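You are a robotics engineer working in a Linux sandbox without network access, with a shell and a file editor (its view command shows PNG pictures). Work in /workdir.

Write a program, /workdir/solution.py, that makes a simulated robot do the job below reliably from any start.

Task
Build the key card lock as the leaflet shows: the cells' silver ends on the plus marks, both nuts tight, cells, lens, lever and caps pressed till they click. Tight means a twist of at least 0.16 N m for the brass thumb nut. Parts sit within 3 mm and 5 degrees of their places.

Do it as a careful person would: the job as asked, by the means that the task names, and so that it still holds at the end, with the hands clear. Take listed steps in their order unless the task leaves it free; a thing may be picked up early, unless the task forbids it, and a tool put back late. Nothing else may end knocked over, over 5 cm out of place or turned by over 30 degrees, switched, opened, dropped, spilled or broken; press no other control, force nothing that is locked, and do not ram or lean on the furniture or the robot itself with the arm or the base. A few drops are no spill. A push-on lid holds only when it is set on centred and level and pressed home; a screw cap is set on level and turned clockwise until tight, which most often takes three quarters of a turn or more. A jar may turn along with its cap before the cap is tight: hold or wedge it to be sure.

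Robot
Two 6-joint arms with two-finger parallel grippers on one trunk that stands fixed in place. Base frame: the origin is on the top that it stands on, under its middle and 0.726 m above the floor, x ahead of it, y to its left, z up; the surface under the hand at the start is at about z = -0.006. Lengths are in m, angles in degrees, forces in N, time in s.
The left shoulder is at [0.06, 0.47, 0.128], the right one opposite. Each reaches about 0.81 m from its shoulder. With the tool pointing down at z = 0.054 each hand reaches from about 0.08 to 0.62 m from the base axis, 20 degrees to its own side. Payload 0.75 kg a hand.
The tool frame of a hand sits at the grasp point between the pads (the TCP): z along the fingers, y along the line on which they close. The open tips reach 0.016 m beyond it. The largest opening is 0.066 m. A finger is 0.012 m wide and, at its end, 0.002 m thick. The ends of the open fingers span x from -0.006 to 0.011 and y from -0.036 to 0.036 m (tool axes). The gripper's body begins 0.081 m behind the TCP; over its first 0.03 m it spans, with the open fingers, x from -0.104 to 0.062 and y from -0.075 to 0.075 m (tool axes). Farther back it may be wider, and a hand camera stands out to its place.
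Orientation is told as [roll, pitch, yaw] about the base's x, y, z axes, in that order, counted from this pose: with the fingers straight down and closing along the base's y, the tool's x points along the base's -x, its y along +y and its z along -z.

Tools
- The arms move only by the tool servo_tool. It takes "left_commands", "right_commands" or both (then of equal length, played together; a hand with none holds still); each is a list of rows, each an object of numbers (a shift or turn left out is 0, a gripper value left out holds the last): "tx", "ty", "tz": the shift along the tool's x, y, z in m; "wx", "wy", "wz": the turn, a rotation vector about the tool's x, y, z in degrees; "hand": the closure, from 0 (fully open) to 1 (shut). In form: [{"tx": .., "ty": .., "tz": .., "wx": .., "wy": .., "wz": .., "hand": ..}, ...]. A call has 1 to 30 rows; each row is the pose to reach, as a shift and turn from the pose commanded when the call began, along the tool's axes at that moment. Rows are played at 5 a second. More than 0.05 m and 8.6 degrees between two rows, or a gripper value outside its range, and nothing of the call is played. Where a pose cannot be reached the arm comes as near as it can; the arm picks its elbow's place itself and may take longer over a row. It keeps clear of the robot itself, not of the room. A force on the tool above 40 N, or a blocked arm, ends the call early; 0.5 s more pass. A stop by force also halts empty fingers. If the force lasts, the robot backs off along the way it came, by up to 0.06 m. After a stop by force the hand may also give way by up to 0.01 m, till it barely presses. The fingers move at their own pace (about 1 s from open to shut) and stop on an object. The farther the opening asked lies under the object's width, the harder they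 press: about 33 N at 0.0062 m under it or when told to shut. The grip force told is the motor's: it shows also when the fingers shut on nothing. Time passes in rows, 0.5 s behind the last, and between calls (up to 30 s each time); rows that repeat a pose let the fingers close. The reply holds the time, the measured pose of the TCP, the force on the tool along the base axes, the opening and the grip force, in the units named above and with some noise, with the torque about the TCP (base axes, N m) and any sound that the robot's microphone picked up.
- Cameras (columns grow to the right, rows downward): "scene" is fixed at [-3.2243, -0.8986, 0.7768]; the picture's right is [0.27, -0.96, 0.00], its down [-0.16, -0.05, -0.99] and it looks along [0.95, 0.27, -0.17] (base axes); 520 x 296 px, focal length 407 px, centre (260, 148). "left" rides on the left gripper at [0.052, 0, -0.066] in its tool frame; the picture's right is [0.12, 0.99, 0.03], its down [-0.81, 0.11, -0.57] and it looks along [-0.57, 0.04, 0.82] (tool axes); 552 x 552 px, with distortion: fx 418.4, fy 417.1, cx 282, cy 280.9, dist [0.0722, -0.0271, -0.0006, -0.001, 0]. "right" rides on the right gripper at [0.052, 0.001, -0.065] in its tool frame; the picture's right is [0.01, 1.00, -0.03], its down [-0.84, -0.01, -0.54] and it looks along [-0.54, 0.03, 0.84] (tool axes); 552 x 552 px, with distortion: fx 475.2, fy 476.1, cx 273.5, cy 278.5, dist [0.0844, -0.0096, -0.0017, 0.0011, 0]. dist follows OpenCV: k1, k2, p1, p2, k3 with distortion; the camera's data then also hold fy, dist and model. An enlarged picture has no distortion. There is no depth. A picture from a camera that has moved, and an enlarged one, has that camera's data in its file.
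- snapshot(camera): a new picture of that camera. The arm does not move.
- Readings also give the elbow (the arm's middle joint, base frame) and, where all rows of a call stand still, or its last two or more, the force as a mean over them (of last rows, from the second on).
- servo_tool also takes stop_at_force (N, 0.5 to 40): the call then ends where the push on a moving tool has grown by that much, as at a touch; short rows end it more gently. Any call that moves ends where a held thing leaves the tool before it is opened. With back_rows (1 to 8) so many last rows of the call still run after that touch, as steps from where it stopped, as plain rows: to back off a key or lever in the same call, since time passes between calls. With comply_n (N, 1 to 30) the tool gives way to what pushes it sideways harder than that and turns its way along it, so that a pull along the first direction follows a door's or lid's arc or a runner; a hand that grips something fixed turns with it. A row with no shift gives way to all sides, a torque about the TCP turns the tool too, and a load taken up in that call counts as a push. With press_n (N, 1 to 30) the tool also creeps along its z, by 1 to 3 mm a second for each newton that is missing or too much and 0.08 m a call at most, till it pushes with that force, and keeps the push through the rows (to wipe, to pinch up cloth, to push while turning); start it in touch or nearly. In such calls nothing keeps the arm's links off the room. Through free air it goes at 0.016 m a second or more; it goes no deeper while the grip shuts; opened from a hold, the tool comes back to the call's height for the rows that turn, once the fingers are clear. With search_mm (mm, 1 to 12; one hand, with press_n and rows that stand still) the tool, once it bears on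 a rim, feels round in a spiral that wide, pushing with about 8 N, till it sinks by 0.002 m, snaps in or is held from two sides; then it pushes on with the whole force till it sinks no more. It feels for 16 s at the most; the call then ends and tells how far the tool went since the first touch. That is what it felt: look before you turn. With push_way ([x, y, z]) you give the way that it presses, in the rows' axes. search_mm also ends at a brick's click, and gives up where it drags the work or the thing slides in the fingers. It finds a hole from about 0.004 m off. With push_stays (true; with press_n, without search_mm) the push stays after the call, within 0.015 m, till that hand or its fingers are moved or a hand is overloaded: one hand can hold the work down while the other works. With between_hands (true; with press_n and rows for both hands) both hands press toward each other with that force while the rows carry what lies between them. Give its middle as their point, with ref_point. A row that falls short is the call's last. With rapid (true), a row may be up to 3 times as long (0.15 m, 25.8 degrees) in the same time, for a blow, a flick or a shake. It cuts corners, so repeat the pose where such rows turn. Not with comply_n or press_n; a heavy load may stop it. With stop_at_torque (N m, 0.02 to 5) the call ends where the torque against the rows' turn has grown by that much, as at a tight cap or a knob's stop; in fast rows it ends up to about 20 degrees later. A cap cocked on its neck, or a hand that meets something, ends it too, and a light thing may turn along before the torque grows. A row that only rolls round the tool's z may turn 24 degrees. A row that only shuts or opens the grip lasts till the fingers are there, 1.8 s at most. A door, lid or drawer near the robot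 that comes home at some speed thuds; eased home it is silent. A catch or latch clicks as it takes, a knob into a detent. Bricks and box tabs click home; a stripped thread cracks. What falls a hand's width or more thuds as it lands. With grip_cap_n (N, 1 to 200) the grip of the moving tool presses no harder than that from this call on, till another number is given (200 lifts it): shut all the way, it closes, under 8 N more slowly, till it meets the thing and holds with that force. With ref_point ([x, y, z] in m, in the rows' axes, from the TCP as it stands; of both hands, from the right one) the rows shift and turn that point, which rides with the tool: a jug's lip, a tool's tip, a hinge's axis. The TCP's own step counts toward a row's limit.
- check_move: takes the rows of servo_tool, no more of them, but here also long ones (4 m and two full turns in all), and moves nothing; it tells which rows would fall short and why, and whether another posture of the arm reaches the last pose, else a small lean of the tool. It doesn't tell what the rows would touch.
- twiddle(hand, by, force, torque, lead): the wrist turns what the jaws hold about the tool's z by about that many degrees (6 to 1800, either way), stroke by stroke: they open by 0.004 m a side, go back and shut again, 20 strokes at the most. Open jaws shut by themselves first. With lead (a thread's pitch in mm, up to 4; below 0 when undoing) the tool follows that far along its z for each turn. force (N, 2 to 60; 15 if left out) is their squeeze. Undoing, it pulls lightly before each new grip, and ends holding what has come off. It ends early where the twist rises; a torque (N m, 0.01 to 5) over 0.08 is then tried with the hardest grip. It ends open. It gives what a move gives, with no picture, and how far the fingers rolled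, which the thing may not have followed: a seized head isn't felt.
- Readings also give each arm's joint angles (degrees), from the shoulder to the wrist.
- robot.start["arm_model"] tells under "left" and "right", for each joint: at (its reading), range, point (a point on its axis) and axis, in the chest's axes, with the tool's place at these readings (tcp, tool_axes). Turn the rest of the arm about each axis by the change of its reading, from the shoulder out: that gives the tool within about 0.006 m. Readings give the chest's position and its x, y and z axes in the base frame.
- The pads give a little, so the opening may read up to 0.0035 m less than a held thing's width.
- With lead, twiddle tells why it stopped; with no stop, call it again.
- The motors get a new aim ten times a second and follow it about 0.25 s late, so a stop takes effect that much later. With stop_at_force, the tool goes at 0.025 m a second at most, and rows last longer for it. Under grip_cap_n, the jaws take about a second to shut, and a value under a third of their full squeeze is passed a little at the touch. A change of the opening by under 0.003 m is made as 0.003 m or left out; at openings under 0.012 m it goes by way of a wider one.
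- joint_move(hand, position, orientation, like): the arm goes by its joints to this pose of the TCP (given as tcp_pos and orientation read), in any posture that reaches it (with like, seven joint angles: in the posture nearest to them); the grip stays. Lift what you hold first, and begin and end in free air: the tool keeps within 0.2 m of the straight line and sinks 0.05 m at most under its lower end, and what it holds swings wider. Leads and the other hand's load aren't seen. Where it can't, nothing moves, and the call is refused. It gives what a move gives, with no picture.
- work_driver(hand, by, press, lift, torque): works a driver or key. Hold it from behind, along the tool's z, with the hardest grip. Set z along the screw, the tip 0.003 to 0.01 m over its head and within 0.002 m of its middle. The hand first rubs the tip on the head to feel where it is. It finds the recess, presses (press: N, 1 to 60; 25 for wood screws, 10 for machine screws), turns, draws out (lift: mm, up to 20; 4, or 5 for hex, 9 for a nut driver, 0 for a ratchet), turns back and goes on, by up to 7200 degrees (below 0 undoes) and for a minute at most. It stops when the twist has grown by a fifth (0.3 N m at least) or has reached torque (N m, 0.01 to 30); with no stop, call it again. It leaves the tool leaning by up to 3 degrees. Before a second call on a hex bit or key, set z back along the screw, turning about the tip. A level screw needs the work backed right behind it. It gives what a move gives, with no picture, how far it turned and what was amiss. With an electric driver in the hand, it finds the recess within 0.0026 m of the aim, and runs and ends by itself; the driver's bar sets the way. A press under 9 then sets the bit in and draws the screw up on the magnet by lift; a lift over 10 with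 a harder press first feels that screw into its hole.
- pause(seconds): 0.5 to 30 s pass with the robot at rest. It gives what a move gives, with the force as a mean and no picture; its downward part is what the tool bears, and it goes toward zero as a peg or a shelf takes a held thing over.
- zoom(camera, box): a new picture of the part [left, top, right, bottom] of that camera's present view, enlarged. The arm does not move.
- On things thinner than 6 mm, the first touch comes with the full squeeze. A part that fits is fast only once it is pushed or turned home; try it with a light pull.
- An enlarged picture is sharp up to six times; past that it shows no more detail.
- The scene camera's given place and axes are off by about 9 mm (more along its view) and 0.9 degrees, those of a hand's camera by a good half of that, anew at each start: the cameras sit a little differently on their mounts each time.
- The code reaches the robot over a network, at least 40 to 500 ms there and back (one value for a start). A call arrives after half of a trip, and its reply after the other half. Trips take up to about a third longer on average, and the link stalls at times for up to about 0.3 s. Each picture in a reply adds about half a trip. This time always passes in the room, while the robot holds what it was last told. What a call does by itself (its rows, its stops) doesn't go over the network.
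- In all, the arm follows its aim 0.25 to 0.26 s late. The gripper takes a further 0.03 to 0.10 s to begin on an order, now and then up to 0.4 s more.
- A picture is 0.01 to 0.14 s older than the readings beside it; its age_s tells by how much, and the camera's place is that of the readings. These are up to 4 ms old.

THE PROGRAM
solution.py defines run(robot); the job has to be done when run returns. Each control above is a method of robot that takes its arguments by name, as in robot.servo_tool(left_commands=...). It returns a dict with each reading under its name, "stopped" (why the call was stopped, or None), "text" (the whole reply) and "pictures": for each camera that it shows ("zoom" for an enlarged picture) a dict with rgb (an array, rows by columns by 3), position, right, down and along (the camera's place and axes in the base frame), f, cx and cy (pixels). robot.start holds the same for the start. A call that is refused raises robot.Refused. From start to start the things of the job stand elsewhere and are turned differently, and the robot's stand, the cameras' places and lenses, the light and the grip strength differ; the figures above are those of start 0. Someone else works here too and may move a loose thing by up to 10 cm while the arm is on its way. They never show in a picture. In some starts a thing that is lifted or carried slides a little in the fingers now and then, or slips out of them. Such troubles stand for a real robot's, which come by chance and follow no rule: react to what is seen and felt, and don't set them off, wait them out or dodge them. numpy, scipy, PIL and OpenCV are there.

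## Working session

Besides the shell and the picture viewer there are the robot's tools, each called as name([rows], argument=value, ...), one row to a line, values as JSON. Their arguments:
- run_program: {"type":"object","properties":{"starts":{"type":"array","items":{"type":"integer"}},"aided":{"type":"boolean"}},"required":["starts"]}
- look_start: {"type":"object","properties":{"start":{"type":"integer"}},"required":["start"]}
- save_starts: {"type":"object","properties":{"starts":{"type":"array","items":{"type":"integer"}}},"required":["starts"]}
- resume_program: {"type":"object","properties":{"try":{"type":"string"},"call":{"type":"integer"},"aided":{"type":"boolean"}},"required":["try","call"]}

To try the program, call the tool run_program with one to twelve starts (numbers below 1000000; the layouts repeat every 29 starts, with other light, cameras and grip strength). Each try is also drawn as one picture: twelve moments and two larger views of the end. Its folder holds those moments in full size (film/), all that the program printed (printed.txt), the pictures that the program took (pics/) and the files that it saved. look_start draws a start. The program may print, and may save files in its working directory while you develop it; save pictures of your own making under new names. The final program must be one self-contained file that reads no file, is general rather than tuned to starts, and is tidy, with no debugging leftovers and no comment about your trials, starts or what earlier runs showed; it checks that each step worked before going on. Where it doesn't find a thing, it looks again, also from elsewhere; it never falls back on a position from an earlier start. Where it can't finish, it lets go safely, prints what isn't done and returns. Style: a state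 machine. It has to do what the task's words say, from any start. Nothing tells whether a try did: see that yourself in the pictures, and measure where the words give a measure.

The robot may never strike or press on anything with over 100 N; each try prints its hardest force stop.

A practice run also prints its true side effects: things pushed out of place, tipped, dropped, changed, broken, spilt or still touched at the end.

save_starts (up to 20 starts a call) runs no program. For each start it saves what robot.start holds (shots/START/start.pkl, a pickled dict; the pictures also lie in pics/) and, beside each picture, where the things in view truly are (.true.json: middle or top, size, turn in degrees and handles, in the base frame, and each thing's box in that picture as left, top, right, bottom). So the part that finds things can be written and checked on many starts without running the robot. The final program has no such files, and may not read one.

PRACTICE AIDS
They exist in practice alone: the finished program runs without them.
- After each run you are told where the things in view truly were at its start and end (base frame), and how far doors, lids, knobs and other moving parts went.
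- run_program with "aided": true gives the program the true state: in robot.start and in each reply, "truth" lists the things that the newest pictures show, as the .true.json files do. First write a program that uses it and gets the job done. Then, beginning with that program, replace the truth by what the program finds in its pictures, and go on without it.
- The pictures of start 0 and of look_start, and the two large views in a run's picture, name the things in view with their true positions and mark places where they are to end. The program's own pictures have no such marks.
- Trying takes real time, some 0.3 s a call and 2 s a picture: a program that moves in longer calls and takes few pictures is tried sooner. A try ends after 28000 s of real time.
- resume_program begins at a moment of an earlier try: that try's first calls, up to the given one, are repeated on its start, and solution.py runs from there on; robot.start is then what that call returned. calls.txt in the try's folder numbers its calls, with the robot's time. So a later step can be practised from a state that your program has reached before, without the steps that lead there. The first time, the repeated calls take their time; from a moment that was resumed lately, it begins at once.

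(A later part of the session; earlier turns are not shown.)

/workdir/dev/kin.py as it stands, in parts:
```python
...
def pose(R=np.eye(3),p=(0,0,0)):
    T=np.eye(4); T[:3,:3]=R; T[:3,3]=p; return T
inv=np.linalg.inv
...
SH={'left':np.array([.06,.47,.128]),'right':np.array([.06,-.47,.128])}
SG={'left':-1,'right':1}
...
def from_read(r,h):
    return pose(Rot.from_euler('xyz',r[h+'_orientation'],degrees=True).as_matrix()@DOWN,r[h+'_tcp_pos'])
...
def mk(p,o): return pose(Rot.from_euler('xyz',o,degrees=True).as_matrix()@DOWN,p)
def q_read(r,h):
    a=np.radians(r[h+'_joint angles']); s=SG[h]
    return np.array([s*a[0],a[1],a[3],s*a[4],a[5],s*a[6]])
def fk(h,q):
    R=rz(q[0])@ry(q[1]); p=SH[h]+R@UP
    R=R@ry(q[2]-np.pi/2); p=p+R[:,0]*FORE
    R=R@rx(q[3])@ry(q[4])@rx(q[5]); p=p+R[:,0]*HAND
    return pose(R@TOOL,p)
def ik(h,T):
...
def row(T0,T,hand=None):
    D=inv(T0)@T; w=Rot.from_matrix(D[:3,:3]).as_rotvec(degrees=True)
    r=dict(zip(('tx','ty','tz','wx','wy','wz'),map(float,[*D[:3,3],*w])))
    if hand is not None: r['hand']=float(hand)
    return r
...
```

```bash
cd /workdir && head -48 $(ls -d runs/*_start0 | tail -1)/printed.txt
```

```text
jm             t1.3 q [ 0.21 -0.07 -0.04 -0.15  0.09  0.35] e [ 0.21 -0.07 -0.04 -0.15  0.09  0.35] dp [0.7 0.6 0.7] F [1.5, 0.0, 1.5]
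pause          t2.9 q [ 0.17 -0.02  0.04 -0.15 -0.05  0.31] e [ 0.17 -0.02  0.04 -0.15 -0.05  0.31] dp [ 0.5  0.4 -0.1] F [0.5, -0.7, 1.9]
pause          t8.5 q [ 0.17 -0.02  0.04 -0.15 -0.05  0.31] e [ 0.17 -0.02  0.04 -0.15 -0.05  0.31] dp [ 0.5  0.4 -0.1] F [0.7, -0.4, 2.3]
zero           t9.3 q [ 0.17 -0.02  0.04 -0.15 -0.05  0.31] e [ 0.17 -0.02  0.04 -0.15 -0.05  0.31] dp [ 0.5  0.4 -0.1] F [1.0, 0.7, 1.1]
zero           t10.1 q [ 0.17 -0.02  0.04 -0.15 -0.05  0.31] e [ 0.17 -0.02  0.04 -0.15 -0.05  0.31] dp [ 0.5  0.4 -0.1] F [1.6, -0.1, 1.2]
j0 2           t10.9 q [ 1.75  0.06  0.18 -0.17 -0.13  0.2 ] e [-0.25  0.06  0.18 -0.17 -0.13  0.2 ] dp [-2.13 -0.97 -1.3 ] F [-1.5, 0.1, 0.7]
j0 3           t11.8 q [ 2.82  0.34  0.12 -0.23 -0.07  0.29] e [-0.18  0.34  0.12 -0.23 -0.07  0.29] dp [-1.85 -0.85 -2.9 ] F [-0.7, -0.1, -1.0]
j0 3.1         t12.6 q [ 2.83  0.35  0.11 -0.02  0.04 -0.06] e [-0.27  0.35  0.11 -0.02  0.04 -0.06] dp [-1.98 -0.57 -2.9 ] F [0.1, -1.5, 0.9]
j0 3.2         t13.4 q [ 2.88  0.35  0.1  -0.02  0.04 -0.01] e [-0.32  0.35  0.1  -0.02  0.04 -0.01] dp [-2.22 -0.78 -2.9 ] F [0.3, 0.0, 0.8]
j0 2.7         t14.2 q [ 2.87  0.31  0.16 -0.08 -0.05 -0.  ] e [ 0.17  0.31  0.16 -0.08 -0.05 -0.  ] dp [ 0.27  1.08 -2.9 ] F [0.5, 0.7, 0.0]
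j0 2.2         t15.0 q [ 2.46  0.38  0.05 -0.17  0.05 -0.08] e [ 0.26  0.38  0.05 -0.17  0.05 -0.08] dp [ 0.68  1.12 -2.8 ] F [-0.6, -0.3, -0.1]
j0 1.7         t15.8 q [ 1.87  0.41  0.06 -0.02  0.03 -0.12] e [ 0.17  0.41  0.06 -0.02  0.03 -0.12] dp [ 0.6   1.03 -3.1 ] F [0.7, 0.0, 0.4]
j0 1.2         t16.6 q [ 1.33  0.38  0.09  0.06 -0.02 -0.09] e [ 0.13  0.38  0.09  0.06 -0.02 -0.09] dp [ 0.65  1.02 -3.  ] F [0.4, -0.3, 0.5]
j0 0.7         t17.4 q [ 1.04  0.41  0.07 -0.02  0.02 -0.06] e [ 0.34  0.41  0.07 -0.02  0.02 -0.06] dp [ 1.51  1.69 -3.1 ] F [-0.8, 0.7, 0.4]
j0 0           t18.2 q [ 0.33  0.47 -0.04 -0.02  0.07  0.03] e [ 0.33  0.47 -0.04 -0.02  0.07  0.03] dp [ 1.7  1.3 -3. ] F [-1.8, 1.6, 0.3]
j1 2           t19.0 q [ 0.28  2.33 -0.01 -0.1   0.18  0.24] e [ 0.28  0.33 -0.01 -0.1   0.18  0.24] dp [ 0.89  1.47 -2.15] F [-1.1, 2.7, -0.7]
j1 3           t19.8 q [ 0.12  3.14  0.07 -0.04  0.09  0.08] e [ 0.12  0.14  0.07 -0.04  0.09  0.08] dp [ 0.14  1.02 -1.29] F [-0.3, 2.5, 0.1]
j1 3.1         t20.6 q [ 0.14  3.25  0.03 -0.06  0.16  0.11] e [ 0.14  0.15  0.03 -0.06  0.16  0.11] dp [ 0.17  1.08 -1.11] F [0.5, 0.1, 1.1]
j1 3.2         t21.4 q [ 0.09  3.25  0.03 -0.06  0.16  0.06] e [ 0.09  0.05  0.03 -0.06  0.16  0.06] dp [-0.1   0.83 -0.44] F [0.6, -0.2, 0.8]
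j1 2.7         t22.2 q [ 0.09  3.21  0.05 -0.09  0.32  0.08] e [ 0.09  0.51  0.05 -0.09  0.32  0.08] dp [-0.64  1.53 -3.62] F [-0.9, 2.2, -0.2]
j1 2.2         t23.0 q [ 0.09  3.2   0.04 -0.09  0.34  0.08] e [ 0.09  1.    0.04 -0.09  0.34  0.08] dp [-0.76  1.71 -6.9 ] F [0.1, 0.6, -0.6]
j1 1.7         t23.8 q [0.06 3.18 0.07 0.   0.27 0.11] e [0.06 1.48 0.07 0.   0.27 0.11] dp [ -0.77   1.86 -10.28] F [-0.1, 1.2, -1.4]
j1 1.2         t24.6 q [ 0.06  3.2   0.05 -0.09  0.33  0.05] e [ 0.06  2.    0.05 -0.09  0.33  0.05] dp [ -1.16   1.89 -13.67] F [0.2, -0.2, -1.4]
j1 0.7         t25.4 q [ 0.07  2.95  0.06 -0.1   0.21  0.05] e [ 0.07  2.25  0.06 -0.1   0.21  0.05] dp [ -0.93   1.6  -15.46] F [0.3, -1.8, 0.1]
j1 0           t26.2 q [ 0.07  2.25  0.08 -0.02  0.11  0.1 ] e [ 0.07  2.25  0.08 -0.02  0.11  0.1 ] dp [ -0.5   1.4 -15.6] F [2.3, -2.2, -0.3]
j2 2           t27.1 q [ 0.01  2.01  1.89 -0.06 -0.1  -0.01] e [ 0.01  2.01 -0.11 -0.06 -0.1  -0.01] dp [ -0.06  -0.14 -12.76] F [1.7, -3.8, 0.0]
j2 3           t27.9 q [ 0.08  1.93  3.01 -0.01 -0.2   0.07] e [ 0.08  1.93  0.01 -0.01 -0.2   0.07] dp [  0.19   0.53 -12.63] F [1.2, -3.6, 0.1]
j2 3.1         t28.7 q [ 0.09  1.92  3.03 -0.01 -0.2   0.08] e [ 0.09  1.92 -0.07 -0.01 -0.2   0.08] dp [  0.49   0.18 -12.16] F [1.9, -2.9, -0.4]
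j2 3.2         t29.5 q [ 0.03  1.95  3.34 -0.01 -0.18  0.04] e [ 0.03  1.95  0.14 -0.01 -0.18  0.04] dp [ -0.5    1.04 -13.29] F [1.8, -4.1, -0.2]
j2 2.7         t30.3 q [ 0.06  1.94  3.31 -0.04 -0.01  0.08] e [ 0.06  1.94  0.61 -0.04 -0.01  0.08] dp [ -2.23   3.67 -15.44] F [2.1, -1.2, -1.6]
j2 2.2         t31.1 q [ 0.07  1.82  3.08  0.05 -0.08  0.05] e [ 0.07  1.82  0.88  0.05 -0.08  0.05] dp [ -2.55   4.78 -16.01] F [0.2, 0.8, -1.9]
j2 1.7         t31.9 q [ 0.07  1.81  2.66  0.05 -0.01  0.14] e [ 0.07  1.81  0.96  0.05 -0.01  0.14] dp [ -2.86   5.27 -16.4 ] F [-0.7, 0.8, -1.5]
j2 1.2         t32.7 q [ 0.05  1.83  2.05  0.09 -0.05  0.08] e [ 0.05  1.83  0.85  0.09 -0.05  0.08] dp [ -2.36   4.55 -16.11] F [-0.3, 0.3, -1.2]
j2 0.7         t33.5 q [ 0.05  1.83  1.56  0.11 -0.07  0.05] e [ 0.05  1.83  0.86  0.11 -0.07  0.05] dp [ -2.24   4.51 -16.35] F [-0.7, 0.6, -1.6]
j2 0           t34.4 q [0.08 1.85 0.74 0.1  0.02 0.08] e [0.08 1.85 0.74 0.1  0.02 0.08] dp [ -1.8   4.2 -16. ] F [-0.1, 0.9, -1.7]
j3 2           t35.2 q [0.1  1.82 0.54 1.91 0.04 0.05] e [ 0.1   1.82  0.54 -0.09  0.04  0.05] dp [ -1.66   3.09 -14.91] F [-0.8, 1.3, -1.3]
j3 3           t36.0 q [0.03 1.82 0.58 2.83 0.   0.05] e [ 0.03  1.82  0.58 -0.17  0.    0.05] dp [ -2.31   2.76 -15.15] F [0.7, -0.3, -0.6]
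j3 3.1         t36.8 q [0.04 1.83 0.57 2.83 0.01 0.06] e [ 0.04  1.83  0.57 -0.27  0.01  0.06] dp [ -2.48   2.57 -15.16] F [0.4, 0.0, -0.6]
j3 3.2         t37.6 q [ 0.1   1.81  0.59  2.84 -0.01  0.21] e [ 0.1   1.81  0.59 -0.36 -0.01  0.21] dp [ -2.46   2.69 -15.18] F [0.8, -0.8, -1.1]
j3 2.7         t38.4 q [ 0.11  1.82  0.58  2.84 -0.    0.23] e [ 0.11  1.82  0.58  0.14 -0.    0.23] dp [ -0.98   3.6  -15.1 ] F [0.9, -0.4, -1.7]
j3 2.2         t39.2 q [ 0.09  1.86  0.53  2.16 -0.03  0.25] e [ 0.09  1.86  0.53 -0.04 -0.03  0.25] dp [ -1.41   2.92 -15.13] F [0.1, -0.7, -0.9]
j3 1.7         t40.0 q [0.11 1.89 0.48 2.06 0.05 0.1 ] e [0.11 1.89 0.48 0.36 0.05 0.1 ] dp [ -0.24   3.74 -15.08] F [2.1, -0.2, -1.3]
j3 1.2         t40.8 q [ 0.12  1.81  0.58  1.32 -0.09  0.08] e [ 0.12  1.81  0.58  0.12 -0.09  0.08] dp [ -0.87   3.37 -15.04] F [1.4, -0.5, -1.7]
j3 0.7         t41.6 q [ 0.08  1.87  0.54  0.7  -0.06  0.26] e [ 0.08  1.87  0.54  0.   -0.06  0.26] dp [ -1.31   2.89 -15.21] F [0.6, -0.4, -0.8]
j3 0           t42.5 q [ 0.09  1.86  0.51 -0.07 -0.01  0.24] e [ 0.09  1.86  0.51 -0.07 -0.01  0.24] dp [ -1.5   2.8 -15. ] F [0.0, 0.0, -1.1]
j4 2           t43.3 q [0.11 1.84 0.53 0.02 1.51 0.27] e [ 0.11  1.84  0.53  0.02 -0.49  0.27] dp [ -0.25   1.76 -14.82] F [0.8, -1.2, -0.9]
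j4 3           t44.1 q [0.11 1.84 0.54 0.01 2.73 0.32] e [ 0.11  1.84  0.54  0.01 -0.27  0.32] dp [ -0.68   2.39 -14.67] F [0.5, 1.3, -1.7]
j4 3.1         t44.9 q [0.08 1.86 0.49 0.07 2.83 0.27] e [ 0.08  1.86  0.49  0.07 -0.27  0.27] dp [ -0.58   2.2  -14.59] F [0.5, -0.4, -1.7]
```

```bash
cd /workdir && cat > dev/explib.py <<'E'
import sys,time,pickle,cv2
from kin import *
np.set_printoptions(precision=2,suppress=True,linewidth=200)
def campose(p): return pose(np.array([p['right'],p['down'],p['along']]).T,p['position'])
def ortho(T):
    T=T.copy(); u,_,v=np.linalg.svd(T[:3,:3]); T[:3,:3]=u@v; return T
class Arm:
    def __init__(s,robot,h,log):
        s.robot,s.h,s.log=robot,h,log; s.r=robot.start; s.cmd=from_read(s.r,h)
        if h in s.r.get('pictures',{}): s.X=inv(s.cmd)@ortho(campose(s.r['pictures'][h])); s.K=s.r['pictures'][h]
    def ok(s,T):
        q=ik(s.h,T)
        return q is not None and q[1]<1.18 and q[2]>0.3 and q[2]<3.05 and q[4]<2.15 and abs(q[5])<3.0
    def go(s,T,hand=None,**kw):
        q0,q1=ik(s.h,s.cmd),ik(s.h,T)
        if q0 is None: q0=q_read(s.r,s.h)
        n=1
        while True:
            Ts=[s.cmd]+[fk(s.h,q0+(q1-q0)*(i+1)/n) for i in range(n)]
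            ds=[inv(a)@b for a,b in zip(Ts,Ts[1:])]
            if max(np.linalg.norm(d[:3,3]) for d in ds)<.07 and max(Rot.from_matrix(d[:3,:3]).magnitude() for d in ds)<.4: break
            n+=1
        Ts.append(T)
        s.r=s.robot.servo_tool(**{s.h+'_commands':[row(s.cmd,t,hand) for t in Ts[1:]]},rapid=True,**kw); s.cmd=T
        if s.r['stopped'] or 'short' in s.r['text']:
            print('STOP',s.r['stopped'],[l for l in s.r['text'].split('\n') if 'short' in l]); s.cmd=from_read(s.r,s.h)
        return s.r
    def snap(s,tag,box=None):
        r=s.robot.zoom(camera=s.h,box=box) if box else s.robot.snapshot(camera=s.h)
        p=list(r['pictures'].values())[0]
        s.log.append(dict(tag=tag,h=s.h,pic=p,read={k:v for k,v in s.r.items() if k!='pictures'},cmd=s.cmd,truth=r.get('truth')))
        return r
E
cat > solution.py <<'E'
import sys; sys.path.insert(0,'/workdir/dev')
from explib import *
def run(robot):
    t0=time.time(); log=[]; A={h:Arm(robot,h,log) for h in SH}; rng=np.random.default_rng(0)
    print('begin',time.ctime())
    things={}
    def note(r):
        for t in r['truth']: things.setdefault(t['name'],t)
    note(robot.start)
    park={'left':mk([.25,.50,.25],[0,0,0]),'right':mk([.25,-.50,.25],[0,0,0])}
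    for h in A: A[h].go(mk([.25,A[h].cmd[1,3],.25],[0,0,0])); A[h].go(park[h]); note(A[h].snap('park'))
    cov=np.array(things['lock cover']['centre']); bc=cov+[-.135,0,0]
    for h,a in A.items():
        sg=-SG[h]
        a.go(mk([.2,sg*.25,.25],[0,0,0])); note(a.snap('survey'))
        n=0
        while n<14:
            tgt=bc+[0,rng.uniform(-.05,.13)*sg,.02]
            T=mk([0,0,0],[rng.uniform(-20,20),rng.uniform(-15,30),rng.uniform(-120,60)*sg])
            d=rng.uniform(.16,.28); C=T@a.X; v=C[:3,:3]@[0,-.25,1]; v/=np.linalg.norm(v)
            T[:3,3]=tgt-v*d-C[:3,3]
            if not a.ok(T) or T[2,3]<.095 or T[0,3]>bc[0]+.03 or (T[:3,3]-.1*T[:3,2])[0]<.17: continue
            a.go(T); note(a.snap('base')); n+=1
        for name,t in list(things.items()):
            c=np.array(t['centre'])
            if 'carton' in name or 'leaflet' in name or 'holder' in name or c[1]*sg<0: continue
            head=np.degrees(np.arctan2(*(c-SH[h])[1::-1]))
            if np.linalg.norm((c-SH[h])[:2])<.2 or np.linalg.norm(c[:2])<.14: continue
            for k,(yaw,pitch) in enumerate(((-50,28),(0,-20),(70,0))):
                T=mk([0,0,0],[0,pitch,head+yaw]); T[:3,3]=c-T[:3,2]*(.045+t['size'][2]*.6+(.05 if name in('door lever','lock cover') else 0))
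                U=T.copy(); U[2,3]=.13
                if not a.ok(T) or not a.ok(U): continue
                if k==0: a.go(U)
                a.go(T); note(a.snap(name))
            U=a.cmd.copy(); U[2,3]=.13; a.go(U)
        a.go(park[h])
    pickle.dump(log,open('log.pkl','wb'))
    print(time.time()-t0,len(log),time.ctime())
E
```

```text
(no output)
```

run_program(starts=[5,18,9], aided=true)

```text
start 5: the program ran to its end; ended at 159 s after 143 calls; force stops 0; side effects: none; picture: runs/007_start5/film.png
truly, at the start (base frame, m): circuit board middle [0.48, 0.347, 0.001], turned -108.0 degrees; reader coil middle [0.127, -0.036, -0.001], turned 14.0 degrees; lock motor middle [0.479, -0.337, 0.003], turned -46.0 degrees; lever hub middle [0.255, -0.448, 0.002], turned -36.0 degrees; spring ring middle [0.27, 0.388, -0.001], turned -115.0 degrees; key cylinder middle [0.221, -0.346, 0.005], turned 23.0 degrees; lock cover middle [0.434, 0.011, 0.01], turned -82.0 degrees; orange lock cell middle [0.025, 0.138, 0.0], turned 145.0 degrees; orange lock cell middle [0.116, -0.237, 0.0], turned -19.0 degrees; orange lock cell middle [0.339, 0.264, 0.0], turned -80.0 degrees; orange lock cell middle [0.076, 0.062, 0.0], turned 179.0 degrees; brass thumb nut middle [0.255, 0.315, 0.0], turned 159.0 degrees; brass thumb nut middle [0.089, -0.297, 0.0], turned 83.0 degrees; reader lens middle [0.075, -0.142, 0.0], turned 123.0 degrees; keyhole cap middle [0.183, 0.38, -0.001], turned -81.0 degrees; door lever middle [0.406, -0.327, 0.005], turned 43.0 degrees
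truly, at the end (base frame, m): circuit board middle [0.48, 0.347, 0.001], turned -108.0 degrees; reader coil middle [0.127, -0.036, -0.001], turned 14.0 degrees; lock motor middle [0.479, -0.337, 0.003], turned -46.0 degrees; lever hub middle [0.255, -0.448, 0.002], turned -36.0 degrees; spring ring middle [0.27, 0.388, -0.001], turned -115.0 degrees; square spindle middle [0.251, -0.272, 0.024], turned 13.0 degrees; key cylinder middle [0.221, -0.346, 0.005], turned 23.0 degrees; lock cover middle [0.434, 0.011, 0.01], turned -82.0 degrees; orange lock cell middle [0.025, 0.138, 0.0], turned 145.0 degrees; orange lock cell middle [0.116, -0.237, 0.0], turned -19.0 degrees; orange lock cell middle [0.339, 0.264, 0.0], turned -80.0 degrees; orange lock cell middle [0.076, 0.062, 0.0], turned 179.0 degrees; brass thumb nut middle [0.255, 0.315, 0.0], turned 159.0 degrees; brass thumb nut middle [0.089, -0.297, 0.0], turned 83.0 degrees; reader lens middle [0.075, -0.142, 0.0], turned 123.0 degrees; keyhole cap middle [0.183, 0.38, -0.001], turned -81.0 degrees
begin Mon Jan  4 11:10:02 2027
STOP None ["left hand out of reach, approached as far as the arm can: row 6 (row 6: the arm would meet the robot's body; short by 0.003 m and 1.0 degrees)"]
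STOP None ["left hand out of reach, approached as far as the arm can: row 1 (row 1: the arm would meet the robot's body; short by 0.055 m and 13.0 degrees)"]
STOP None ["left hand out of reach, approached as far as the arm can: row 1 (row 1: the arm would meet the robot's body; short by 0.036 m and 14.0 degrees)"]
162.8716685771942 60 Mon Jan  4 11:12:45 2027

start 18: the program ran to its end; ended at 151 s after 153 calls; force stops 0; side effects: none; picture: runs/007_start18/film.png
truly, at the start (base frame, m): circuit board middle [0.451, 0.264, 0.007], turned -156.0 degrees; reader coil middle [0.237, -0.397, 0.005], turned -154.0 degrees; lock motor middle [0.507, 0.369, 0.009], turned -59.0 degrees; lever hub middle [0.13, 0.291, 0.008], turned -168.0 degrees; spring ring middle [0.199, -0.034, 0.005], turned -113.0 degrees; key cylinder middle [0.232, -0.096, 0.011], turned 168.0 degrees; lock cover middle [0.373, -0.018, 0.016], turned -84.0 degrees; orange lock cell middle [0.067, 0.229, 0.006], turned 161.0 degrees; orange lock cell middle [0.098, 0.063, 0.006], turned 171.0 degrees; orange lock cell middle [0.155, -0.384, 0.006], turned -179.0 degrees; orange lock cell middle [0.521, -0.344, 0.006], turned -37.0 degrees; brass thumb nut middle [0.286, 0.243, 0.007], turned -30.0 degrees; brass thumb nut middle [0.354, -0.447, 0.007], turned 110.0 degrees; reader lens middle [0.279, 0.331, 0.006], turned -10.0 degrees; keyhole cap middle [0.346, -0.343, 0.006], turned 15.0 degrees; door lever middle [0.408, -0.31, 0.018], turned -170.0 degrees
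truly, at the end (base frame, m): circuit board middle [0.451, 0.264, 0.007], turned -156.0 degrees; reader coil middle [0.237, -0.397, 0.005], turned -154.0 degrees; lock motor middle [0.507, 0.369, 0.009], turned -59.0 degrees; lever hub middle [0.13, 0.291, 0.008], turned -168.0 degrees; spring ring middle [0.199, -0.034, 0.005], turned -113.0 degrees; square spindle middle [0.222, -0.325, 0.029], turned -23.0 degrees; lock cover middle [0.373, -0.018, 0.016], turned -84.0 degrees; orange lock cell middle [0.067, 0.229, 0.006], turned 161.0 degrees; orange lock cell middle [0.098, 0.063, 0.006], turned 171.0 degrees; orange lock cell middle [0.155, -0.384, 0.006], turned -179.0 degrees; orange lock cell middle [0.521, -0.344, 0.006], turned -37.0 degrees; brass thumb nut middle [0.286, 0.243, 0.007], turned -30.0 degrees; brass thumb nut middle [0.354, -0.447, 0.007], turned 110.0 degrees; reader lens middle [0.279, 0.331, 0.006], turned -10.0 degrees; keyhole cap middle [0.346, -0.343, 0.006], turned 15.0 degrees; door lever middle [0.408, -0.31, 0.018], turned -170.0 degrees
begin Mon Jan  4 11:10:03 2027
157.60670709609985 64 Mon Jan  4 11:12:41 2027

start 9: the program ran to its end; ended at 154 s after 167 calls; force stops 0; side effects: none; picture: runs/007_start9/film.png
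truly, at the start (base frame, m): circuit board middle [0.493, 0.318, -0.003], turned -130.0 degrees; reader coil middle [0.259, 0.352, -0.004], turned 110.0 degrees; lock motor middle [0.189, -0.287, -0.001], turned -163.0 degrees; lever hub middle [0.241, -0.38, -0.001], turned -46.0 degrees; spring ring middle [0.123, 0.11, -0.004], turned -26.0 degrees; square spindle middle [0.363, -0.271, 0.02], turned 27.0 degrees; key cylinder middle [0.393, -0.339, 0.001], turned 30.0 degrees; lock cover middle [0.447, -0.019, 0.007], turned -81.0 degrees; orange lock cell middle [0.291, -0.45, -0.003], turned -160.0 degrees; orange lock cell middle [0.096, 0.273, -0.003], turned -6.0 degrees; orange lock cell middle [0.139, 0.051, -0.003], turned -2.0 degrees; orange lock cell middle [0.161, 0.319, -0.003], turned -127.0 degrees; brass thumb nut middle [0.253, 0.214, -0.003], turned 14.0 degrees; reader lens middle [0.379, -0.524, -0.003], turned -15.0 degrees; keyhole cap middle [0.204, -0.456, -0.004], turned -130.0 degrees; door lever middle [0.496, -0.406, 0.002], turned -174.0 degrees
truly, at the end (base frame, m): circuit board middle [0.493, 0.318, -0.003], turned -130.0 degrees; reader coil middle [0.259, 0.352, -0.004], turned 110.0 degrees; lock motor middle [0.189, -0.287, -0.001], turned -163.0 degrees; lever hub middle [0.241, -0.38, -0.001], turned -46.0 degrees; spring ring middle [0.123, 0.11, -0.004], turned -26.0 degrees; key cylinder middle [0.393, -0.339, 0.001], turned 30.0 degrees; lock cover middle [0.442, -0.018, 0.007], turned -83.0 degrees; orange lock cell middle [0.291, -0.45, -0.003], turned -160.0 degrees; orange lock cell middle [0.096, 0.273, -0.003], turned -6.0 degrees; orange lock cell middle [0.139, 0.051, -0.003], turned -2.0 degrees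; orange lock cell middle [0.161, 0.319, -0.003], turned -127.0 degrees; brass thumb nut middle [0.253, 0.214, -0.003], turned 14.0 degrees; reader lens middle [0.379, -0.524, -0.003], turned -15.0 degrees; keyhole cap middle [0.204, -0.456, -0.004], turned -130.0 degrees; door lever middle [0.496, -0.406, 0.002], turned -174.0 degrees; lever cap middle [0.424, -0.214, -0.004], turned -106.0 degrees
begin Mon Jan  4 11:09:54 2027
STOP None ["left hand out of reach, approached as far as the arm can: row 1 (row 1: the arm would meet the robot's body; short by 0.026 m and 0.0 degrees)"]
162.58039569854736 69 Mon Jan  4 11:12:36 2027
```

```bash
cd /workdir && cat > dev/crops.py <<'E'
import sys; sys.path.insert(0,'/workdir/dev')
from explib import *
import collections
d=collections.defaultdict(list)
for s in (5,18,9):
    for i,e in enumerate(pickle.load(open(f'runs/007_start{s}/log.pkl','rb'))):
        if e['tag'] in('park','survey','base'): continue
        p=e['pic']; T=e['cmd']
        ts=[t for t in e['truth'] if t['name']==e['tag']]
        if not ts: continue
        t=min(ts,key=lambda t:np.linalg.norm(t['centre']-T[:3,3]))
        x=(inv(campose(p))@[*t['centre'],1])[:3]; u,v=p['cx']+p['f']*x[0]/x[2],p['cy']+p['f']*x[1]/x[2]
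        r=int(max(t['size'])*.5*p['f']/x[2]+45)
        im=cv2.getRectSubPix(p['rgb'],(2*r,2*r),(float(u),float(v)))[::-1,::-1,::-1]
        im=cv2.resize(im,(230,230),interpolation=cv2.INTER_CUBIC); cv2.putText(im,f"{s}:{i} {t['yaw']}",(3,14),0,.5,(0,255,255),1)
        d[e['tag']].append(im)
names=list(d); print(names)
for k in range(2):
    rows=[np.hstack((d[n]+[np.zeros((230,230,3),np.uint8)]*7)[:7]) for n in names[k*7:k*7+7]]
    cv2.imwrite(f'view/parts{k}.png',np.vstack(rows))
E
python3 dev/crops.py
```

```text
['circuit board', 'spring ring', 'lock cover', 'orange lock cell', 'brass thumb nut', 'lock motor', 'key cylinder', 'reader lens', 'door lever', 'square spindle', 'keyhole cap', 'reader coil', 'lever hub', 'lever cap']
```

View /workdir/view/parts0.png

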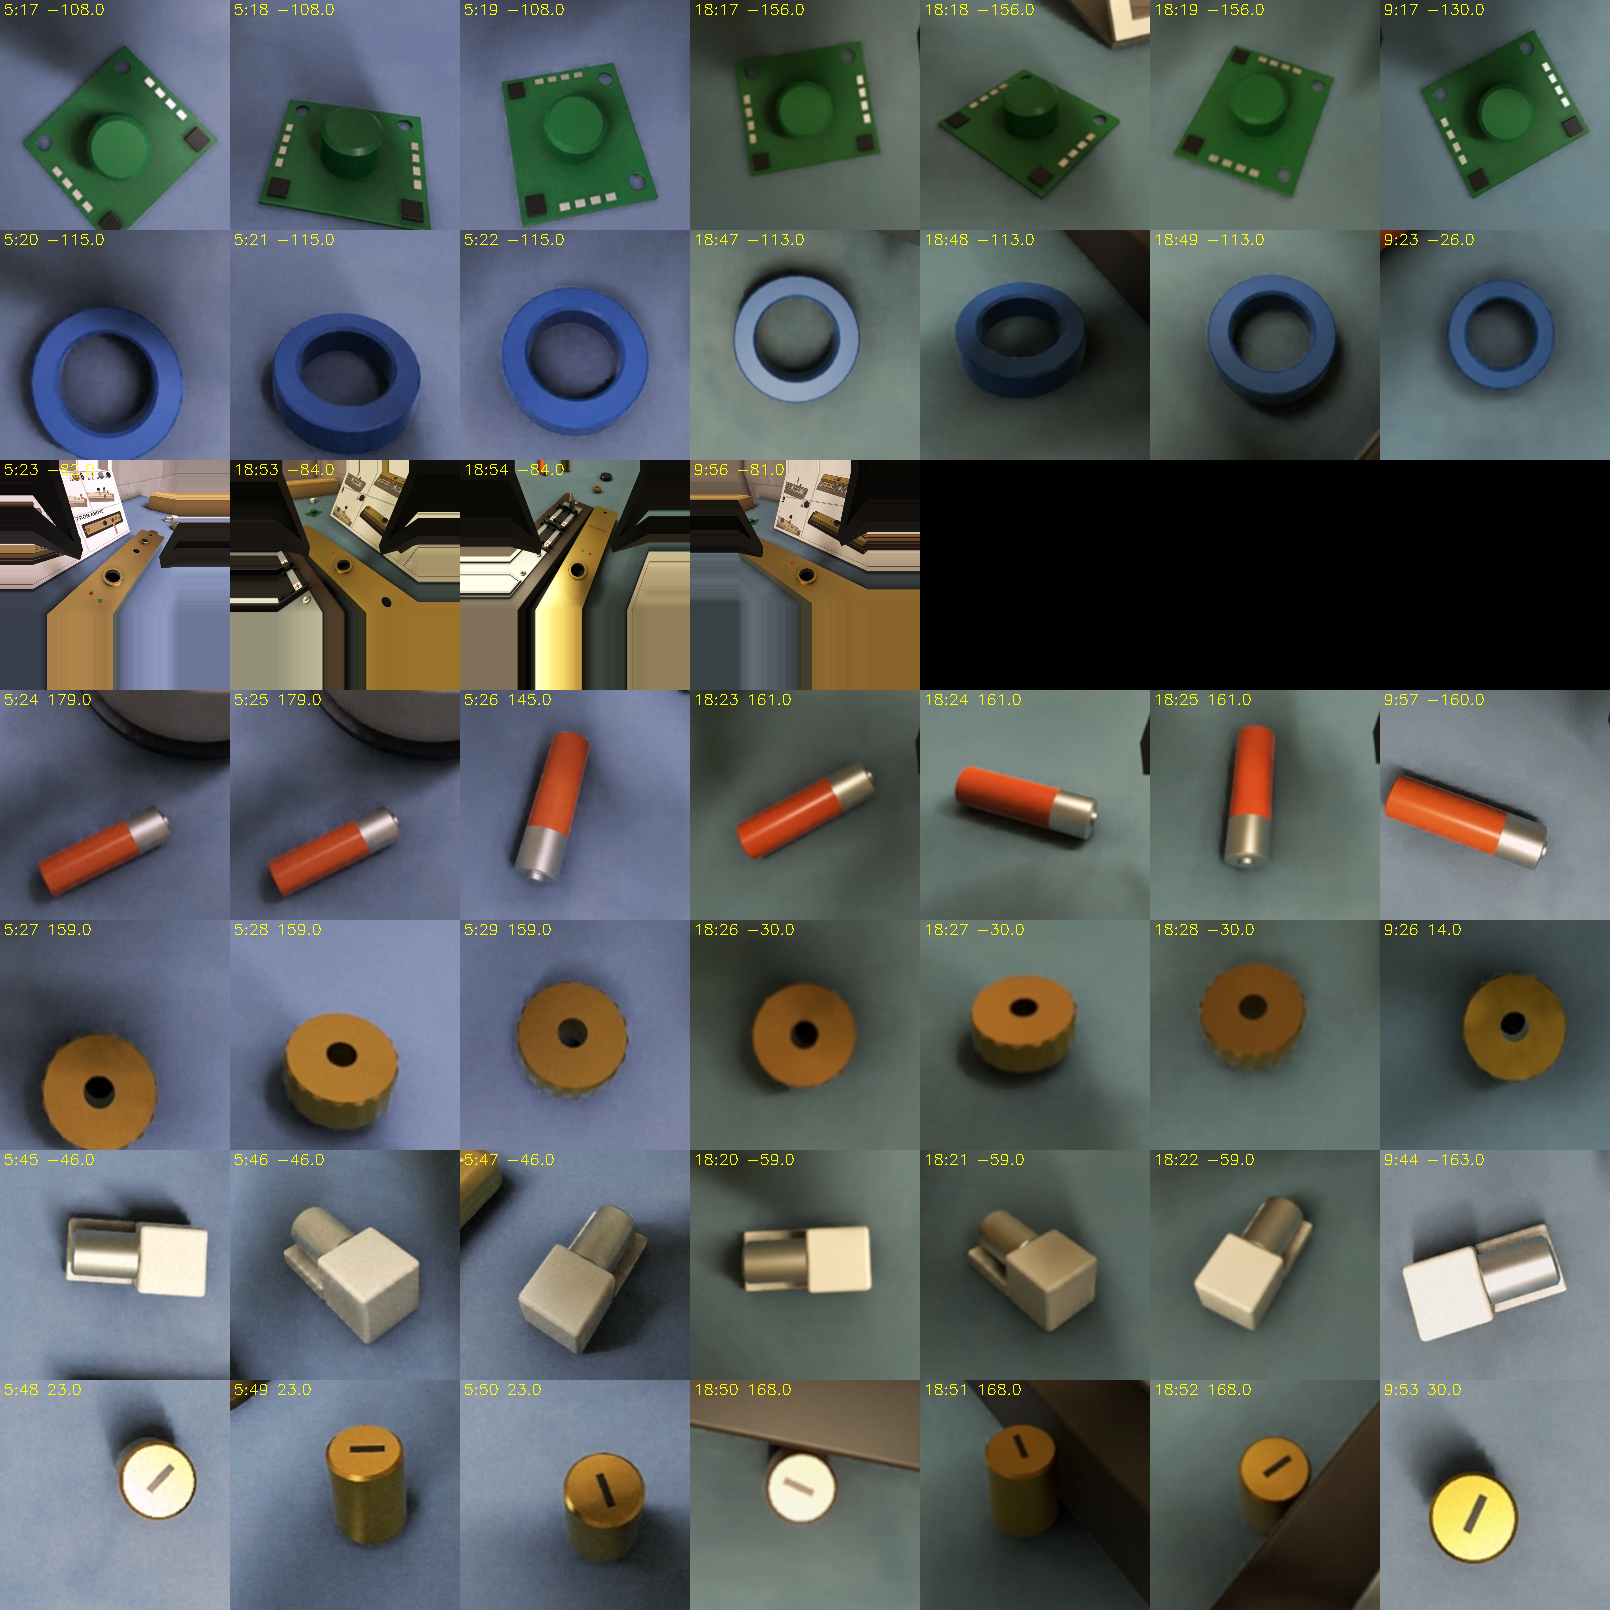

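View /workdir/view/parts1.png

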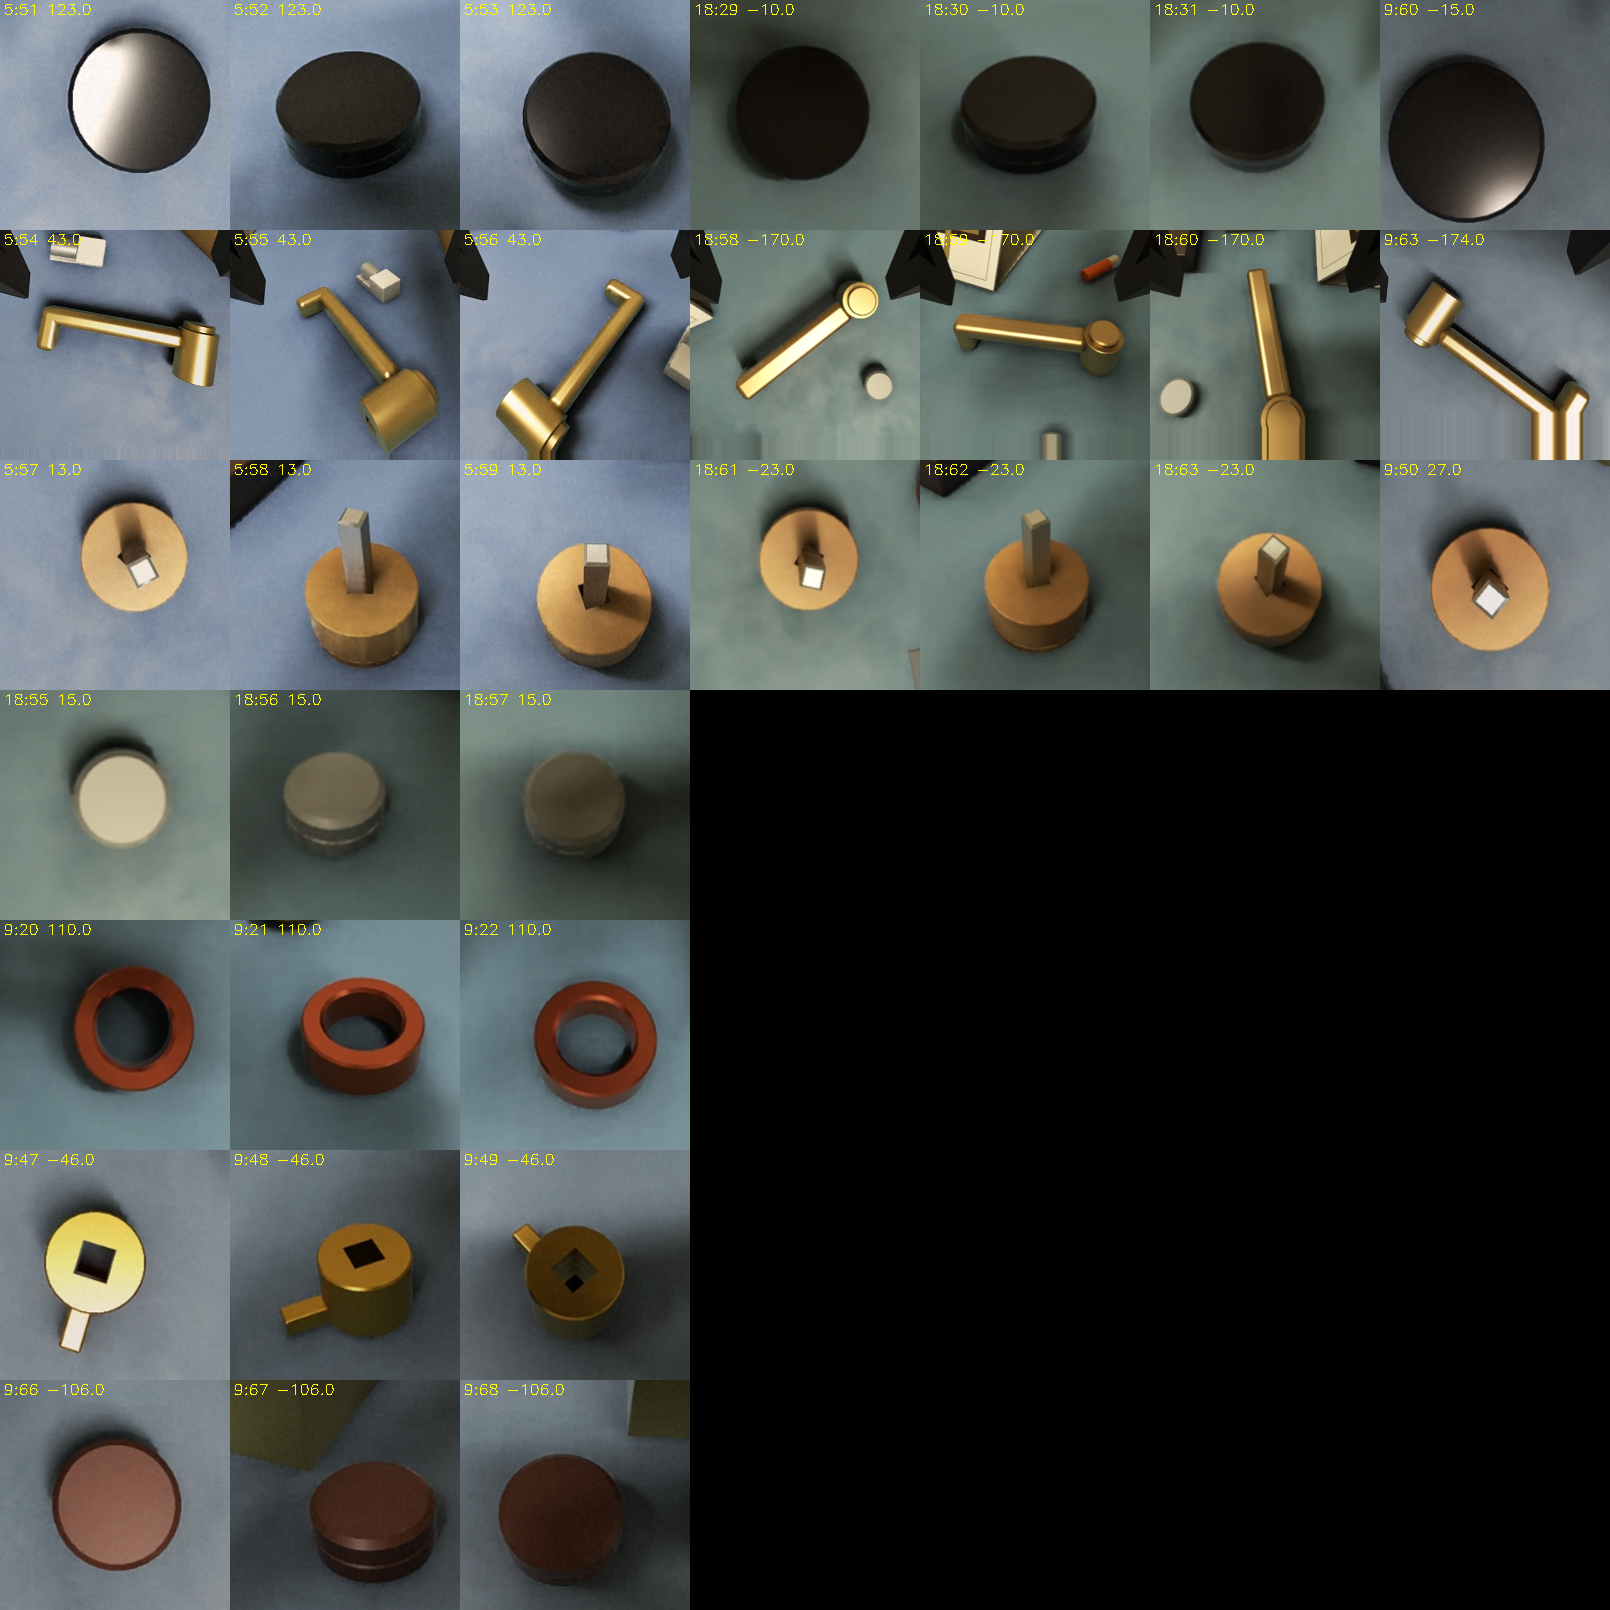

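```bash
cd /workdir && cat > /tmp/a.py <<'E'
import sys; sys.path.insert(0,'/workdir/dev')
from explib import *
L=pickle.load(open(f'runs/007_start5/log.pkl','rb'))
ims=[]
for i,e in enumerate(L):
    if e['tag'] in('base',):
        im=cv2.resize(e['pic']['rgb'][::-1,::-1,::-1],(220,220),interpolation=cv2.INTER_AREA); cv2.putText(im,str(i),(3,14),0,.5,(0,255,255),1); ims.append(im)
cv2.imwrite('view/a.png',np.vstack([np.hstack(ims[i:i+7]) for i in range(0,28,7)]))
E
python3 /tmp/a.py; cat > solution.py <<'E'
import sys; sys.path.insert(0,'/workdir/dev')
from explib import *
def run(robot):
    t0=time.time(); log=[]; A={h:Arm(robot,h,log) for h in SH}
    park={'left':mk([.25,.50,.25],[0,0,0]),'right':mk([.25,-.50,.25],[0,0,0])}
    for h in A: A[h].go(mk([.25,A[h].cmd[1,3],.25],[0,0,0])); A[h].go(park[h])
    for h,a in A.items():
        sg=-SG[h]
        for g in (0,.2,.4,.6,.8,1,0):
            a.go(a.cmd,hand=g); a.go(a.cmd); a.snap('fingers')
        a.go(mk([.25,sg*.25,.2],[0,0,0]))
        for y in ((.15,.09,.02) if h=='left' else (-.14,-.09,-.03)):
            c=np.array([.295-.08*y,y,.03]); head=np.degrees(np.arctan2(*(c-SH[h])[1::-1]))
            for yaw,pitch in ((head*.3,28),(0,-25),(head,-20),(head-80*sg,0),(head+130*sg,-5)):
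                T=mk([0,0,0],[0,pitch,yaw]); T[:3,3]=c-T[:3,2]*.065+T[:3,0]*.015
                if not a.ok(T): continue
                a.go(T); a.snap('base'); a.snap('basez',[126,30,426,330])
        if h=='right':
            for p in ([.36,-.12,.22],[.36,-.02,.2]):
                a.go(mk(p,[0,-25,10])); a.snap('leaf'); a.snap('leafz',[126,100,426,400])
        a.go(park[h])
    pickle.dump(log,open('log.pkl','wb'))
    print(time.time()-t0,len(log))
E
```

```text
(no output)
```

run_program(starts=[5])

```text
start 5: the program ran to its end; ended at 141 s after 143 calls; force stops 1, the hardest at 43 N; side effects: none; picture: runs/008_start5/film.png
truly, at the start (base frame, m): circuit board middle [0.48, 0.347, 0.001], turned -108.0 degrees; reader coil middle [0.127, -0.036, -0.001], turned 14.0 degrees; lock motor middle [0.479, -0.337, 0.003], turned -46.0 degrees; lever hub middle [0.255, -0.448, 0.002], turned -36.0 degrees; spring ring middle [0.27, 0.388, -0.001], turned -115.0 degrees; key cylinder middle [0.221, -0.346, 0.005], turned 23.0 degrees; lock cover middle [0.434, 0.011, 0.01], turned -82.0 degrees; orange lock cell middle [0.025, 0.138, 0.0], turned 145.0 degrees; orange lock cell middle [0.116, -0.237, 0.0], turned -19.0 degrees; orange lock cell middle [0.339, 0.264, 0.0], turned -80.0 degrees; orange lock cell middle [0.076, 0.062, 0.0], turned 179.0 degrees; brass thumb nut middle [0.255, 0.315, 0.0], turned 159.0 degrees; brass thumb nut middle [0.089, -0.297, 0.0], turned 83.0 degrees; reader lens middle [0.075, -0.142, 0.0], turned 123.0 degrees; keyhole cap middle [0.183, 0.38, -0.001], turned -81.0 degrees; door lever middle [0.406, -0.327, 0.005], turned 43.0 degrees
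truly, at the end (base frame, m): circuit board middle [0.48, 0.347, 0.001], turned -108.0 degrees; reader coil middle [0.127, -0.036, -0.001], turned 14.0 degrees; lock motor middle [0.479, -0.337, 0.003], turned -46.0 degrees; lever hub middle [0.255, -0.448, 0.002], turned -36.0 degrees; spring ring middle [0.27, 0.388, -0.001], turned -115.0 degrees; key cylinder middle [0.221, -0.346, 0.005], turned 23.0 degrees; lock cover middle [0.434, 0.011, 0.01], turned -82.0 degrees; orange lock cell middle [0.025, 0.138, 0.0], turned 145.0 degrees; orange lock cell middle [0.116, -0.237, 0.0], turned -19.0 degrees; orange lock cell middle [0.339, 0.264, 0.0], turned -80.0 degrees; orange lock cell middle [0.076, 0.062, 0.0], turned 179.0 degrees; brass thumb nut middle [0.255, 0.315, 0.0], turned 159.0 degrees; brass thumb nut middle [0.089, -0.297, 0.0], turned 83.0 degrees; reader lens middle [0.075, -0.142, 0.0], turned 123.0 degrees; keyhole cap middle [0.183, 0.38, -0.001], turned -81.0 degrees; door lever middle [0.406, -0.327, 0.005], turned 43.0 degrees
STOP stopped in row 4 (right hand): the force on the tool passed its limit at 43 N (the readings are from after the stop); the commanded pose is now the measured one []
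140.63950562477112 76
```

```bash
cd /workdir && cat > dev/sheet.py <<'E'
import sys; sys.path.insert(0,'/workdir/dev')
from explib import *
L=pickle.load(open(sys.argv[1]+'/log.pkl','rb')); cols,size=int(sys.argv[2]),int(sys.argv[3]); sel=sys.argv[4].split(',')
ims=[]
for i,e in enumerate(L):
    if e['tag'] in sel or str(i) in sel:
        im=cv2.resize(e['pic']['rgb'][::-1,::-1,::-1],(size,size),interpolation=cv2.INTER_AREA); cv2.putText(im,str(i),(3,14),0,.5,(0,255,255),1); ims.append(im)
while len(ims)%cols: ims.append(ims[0]*0)
cv2.imwrite('view/a.png',np.vstack([np.hstack(ims[i:i+cols]) for i in range(0,len(ims),cols)]))
E
python3 dev/sheet.py runs/008_start5 7 240 basez,leafz
```

```text
(no output)
```

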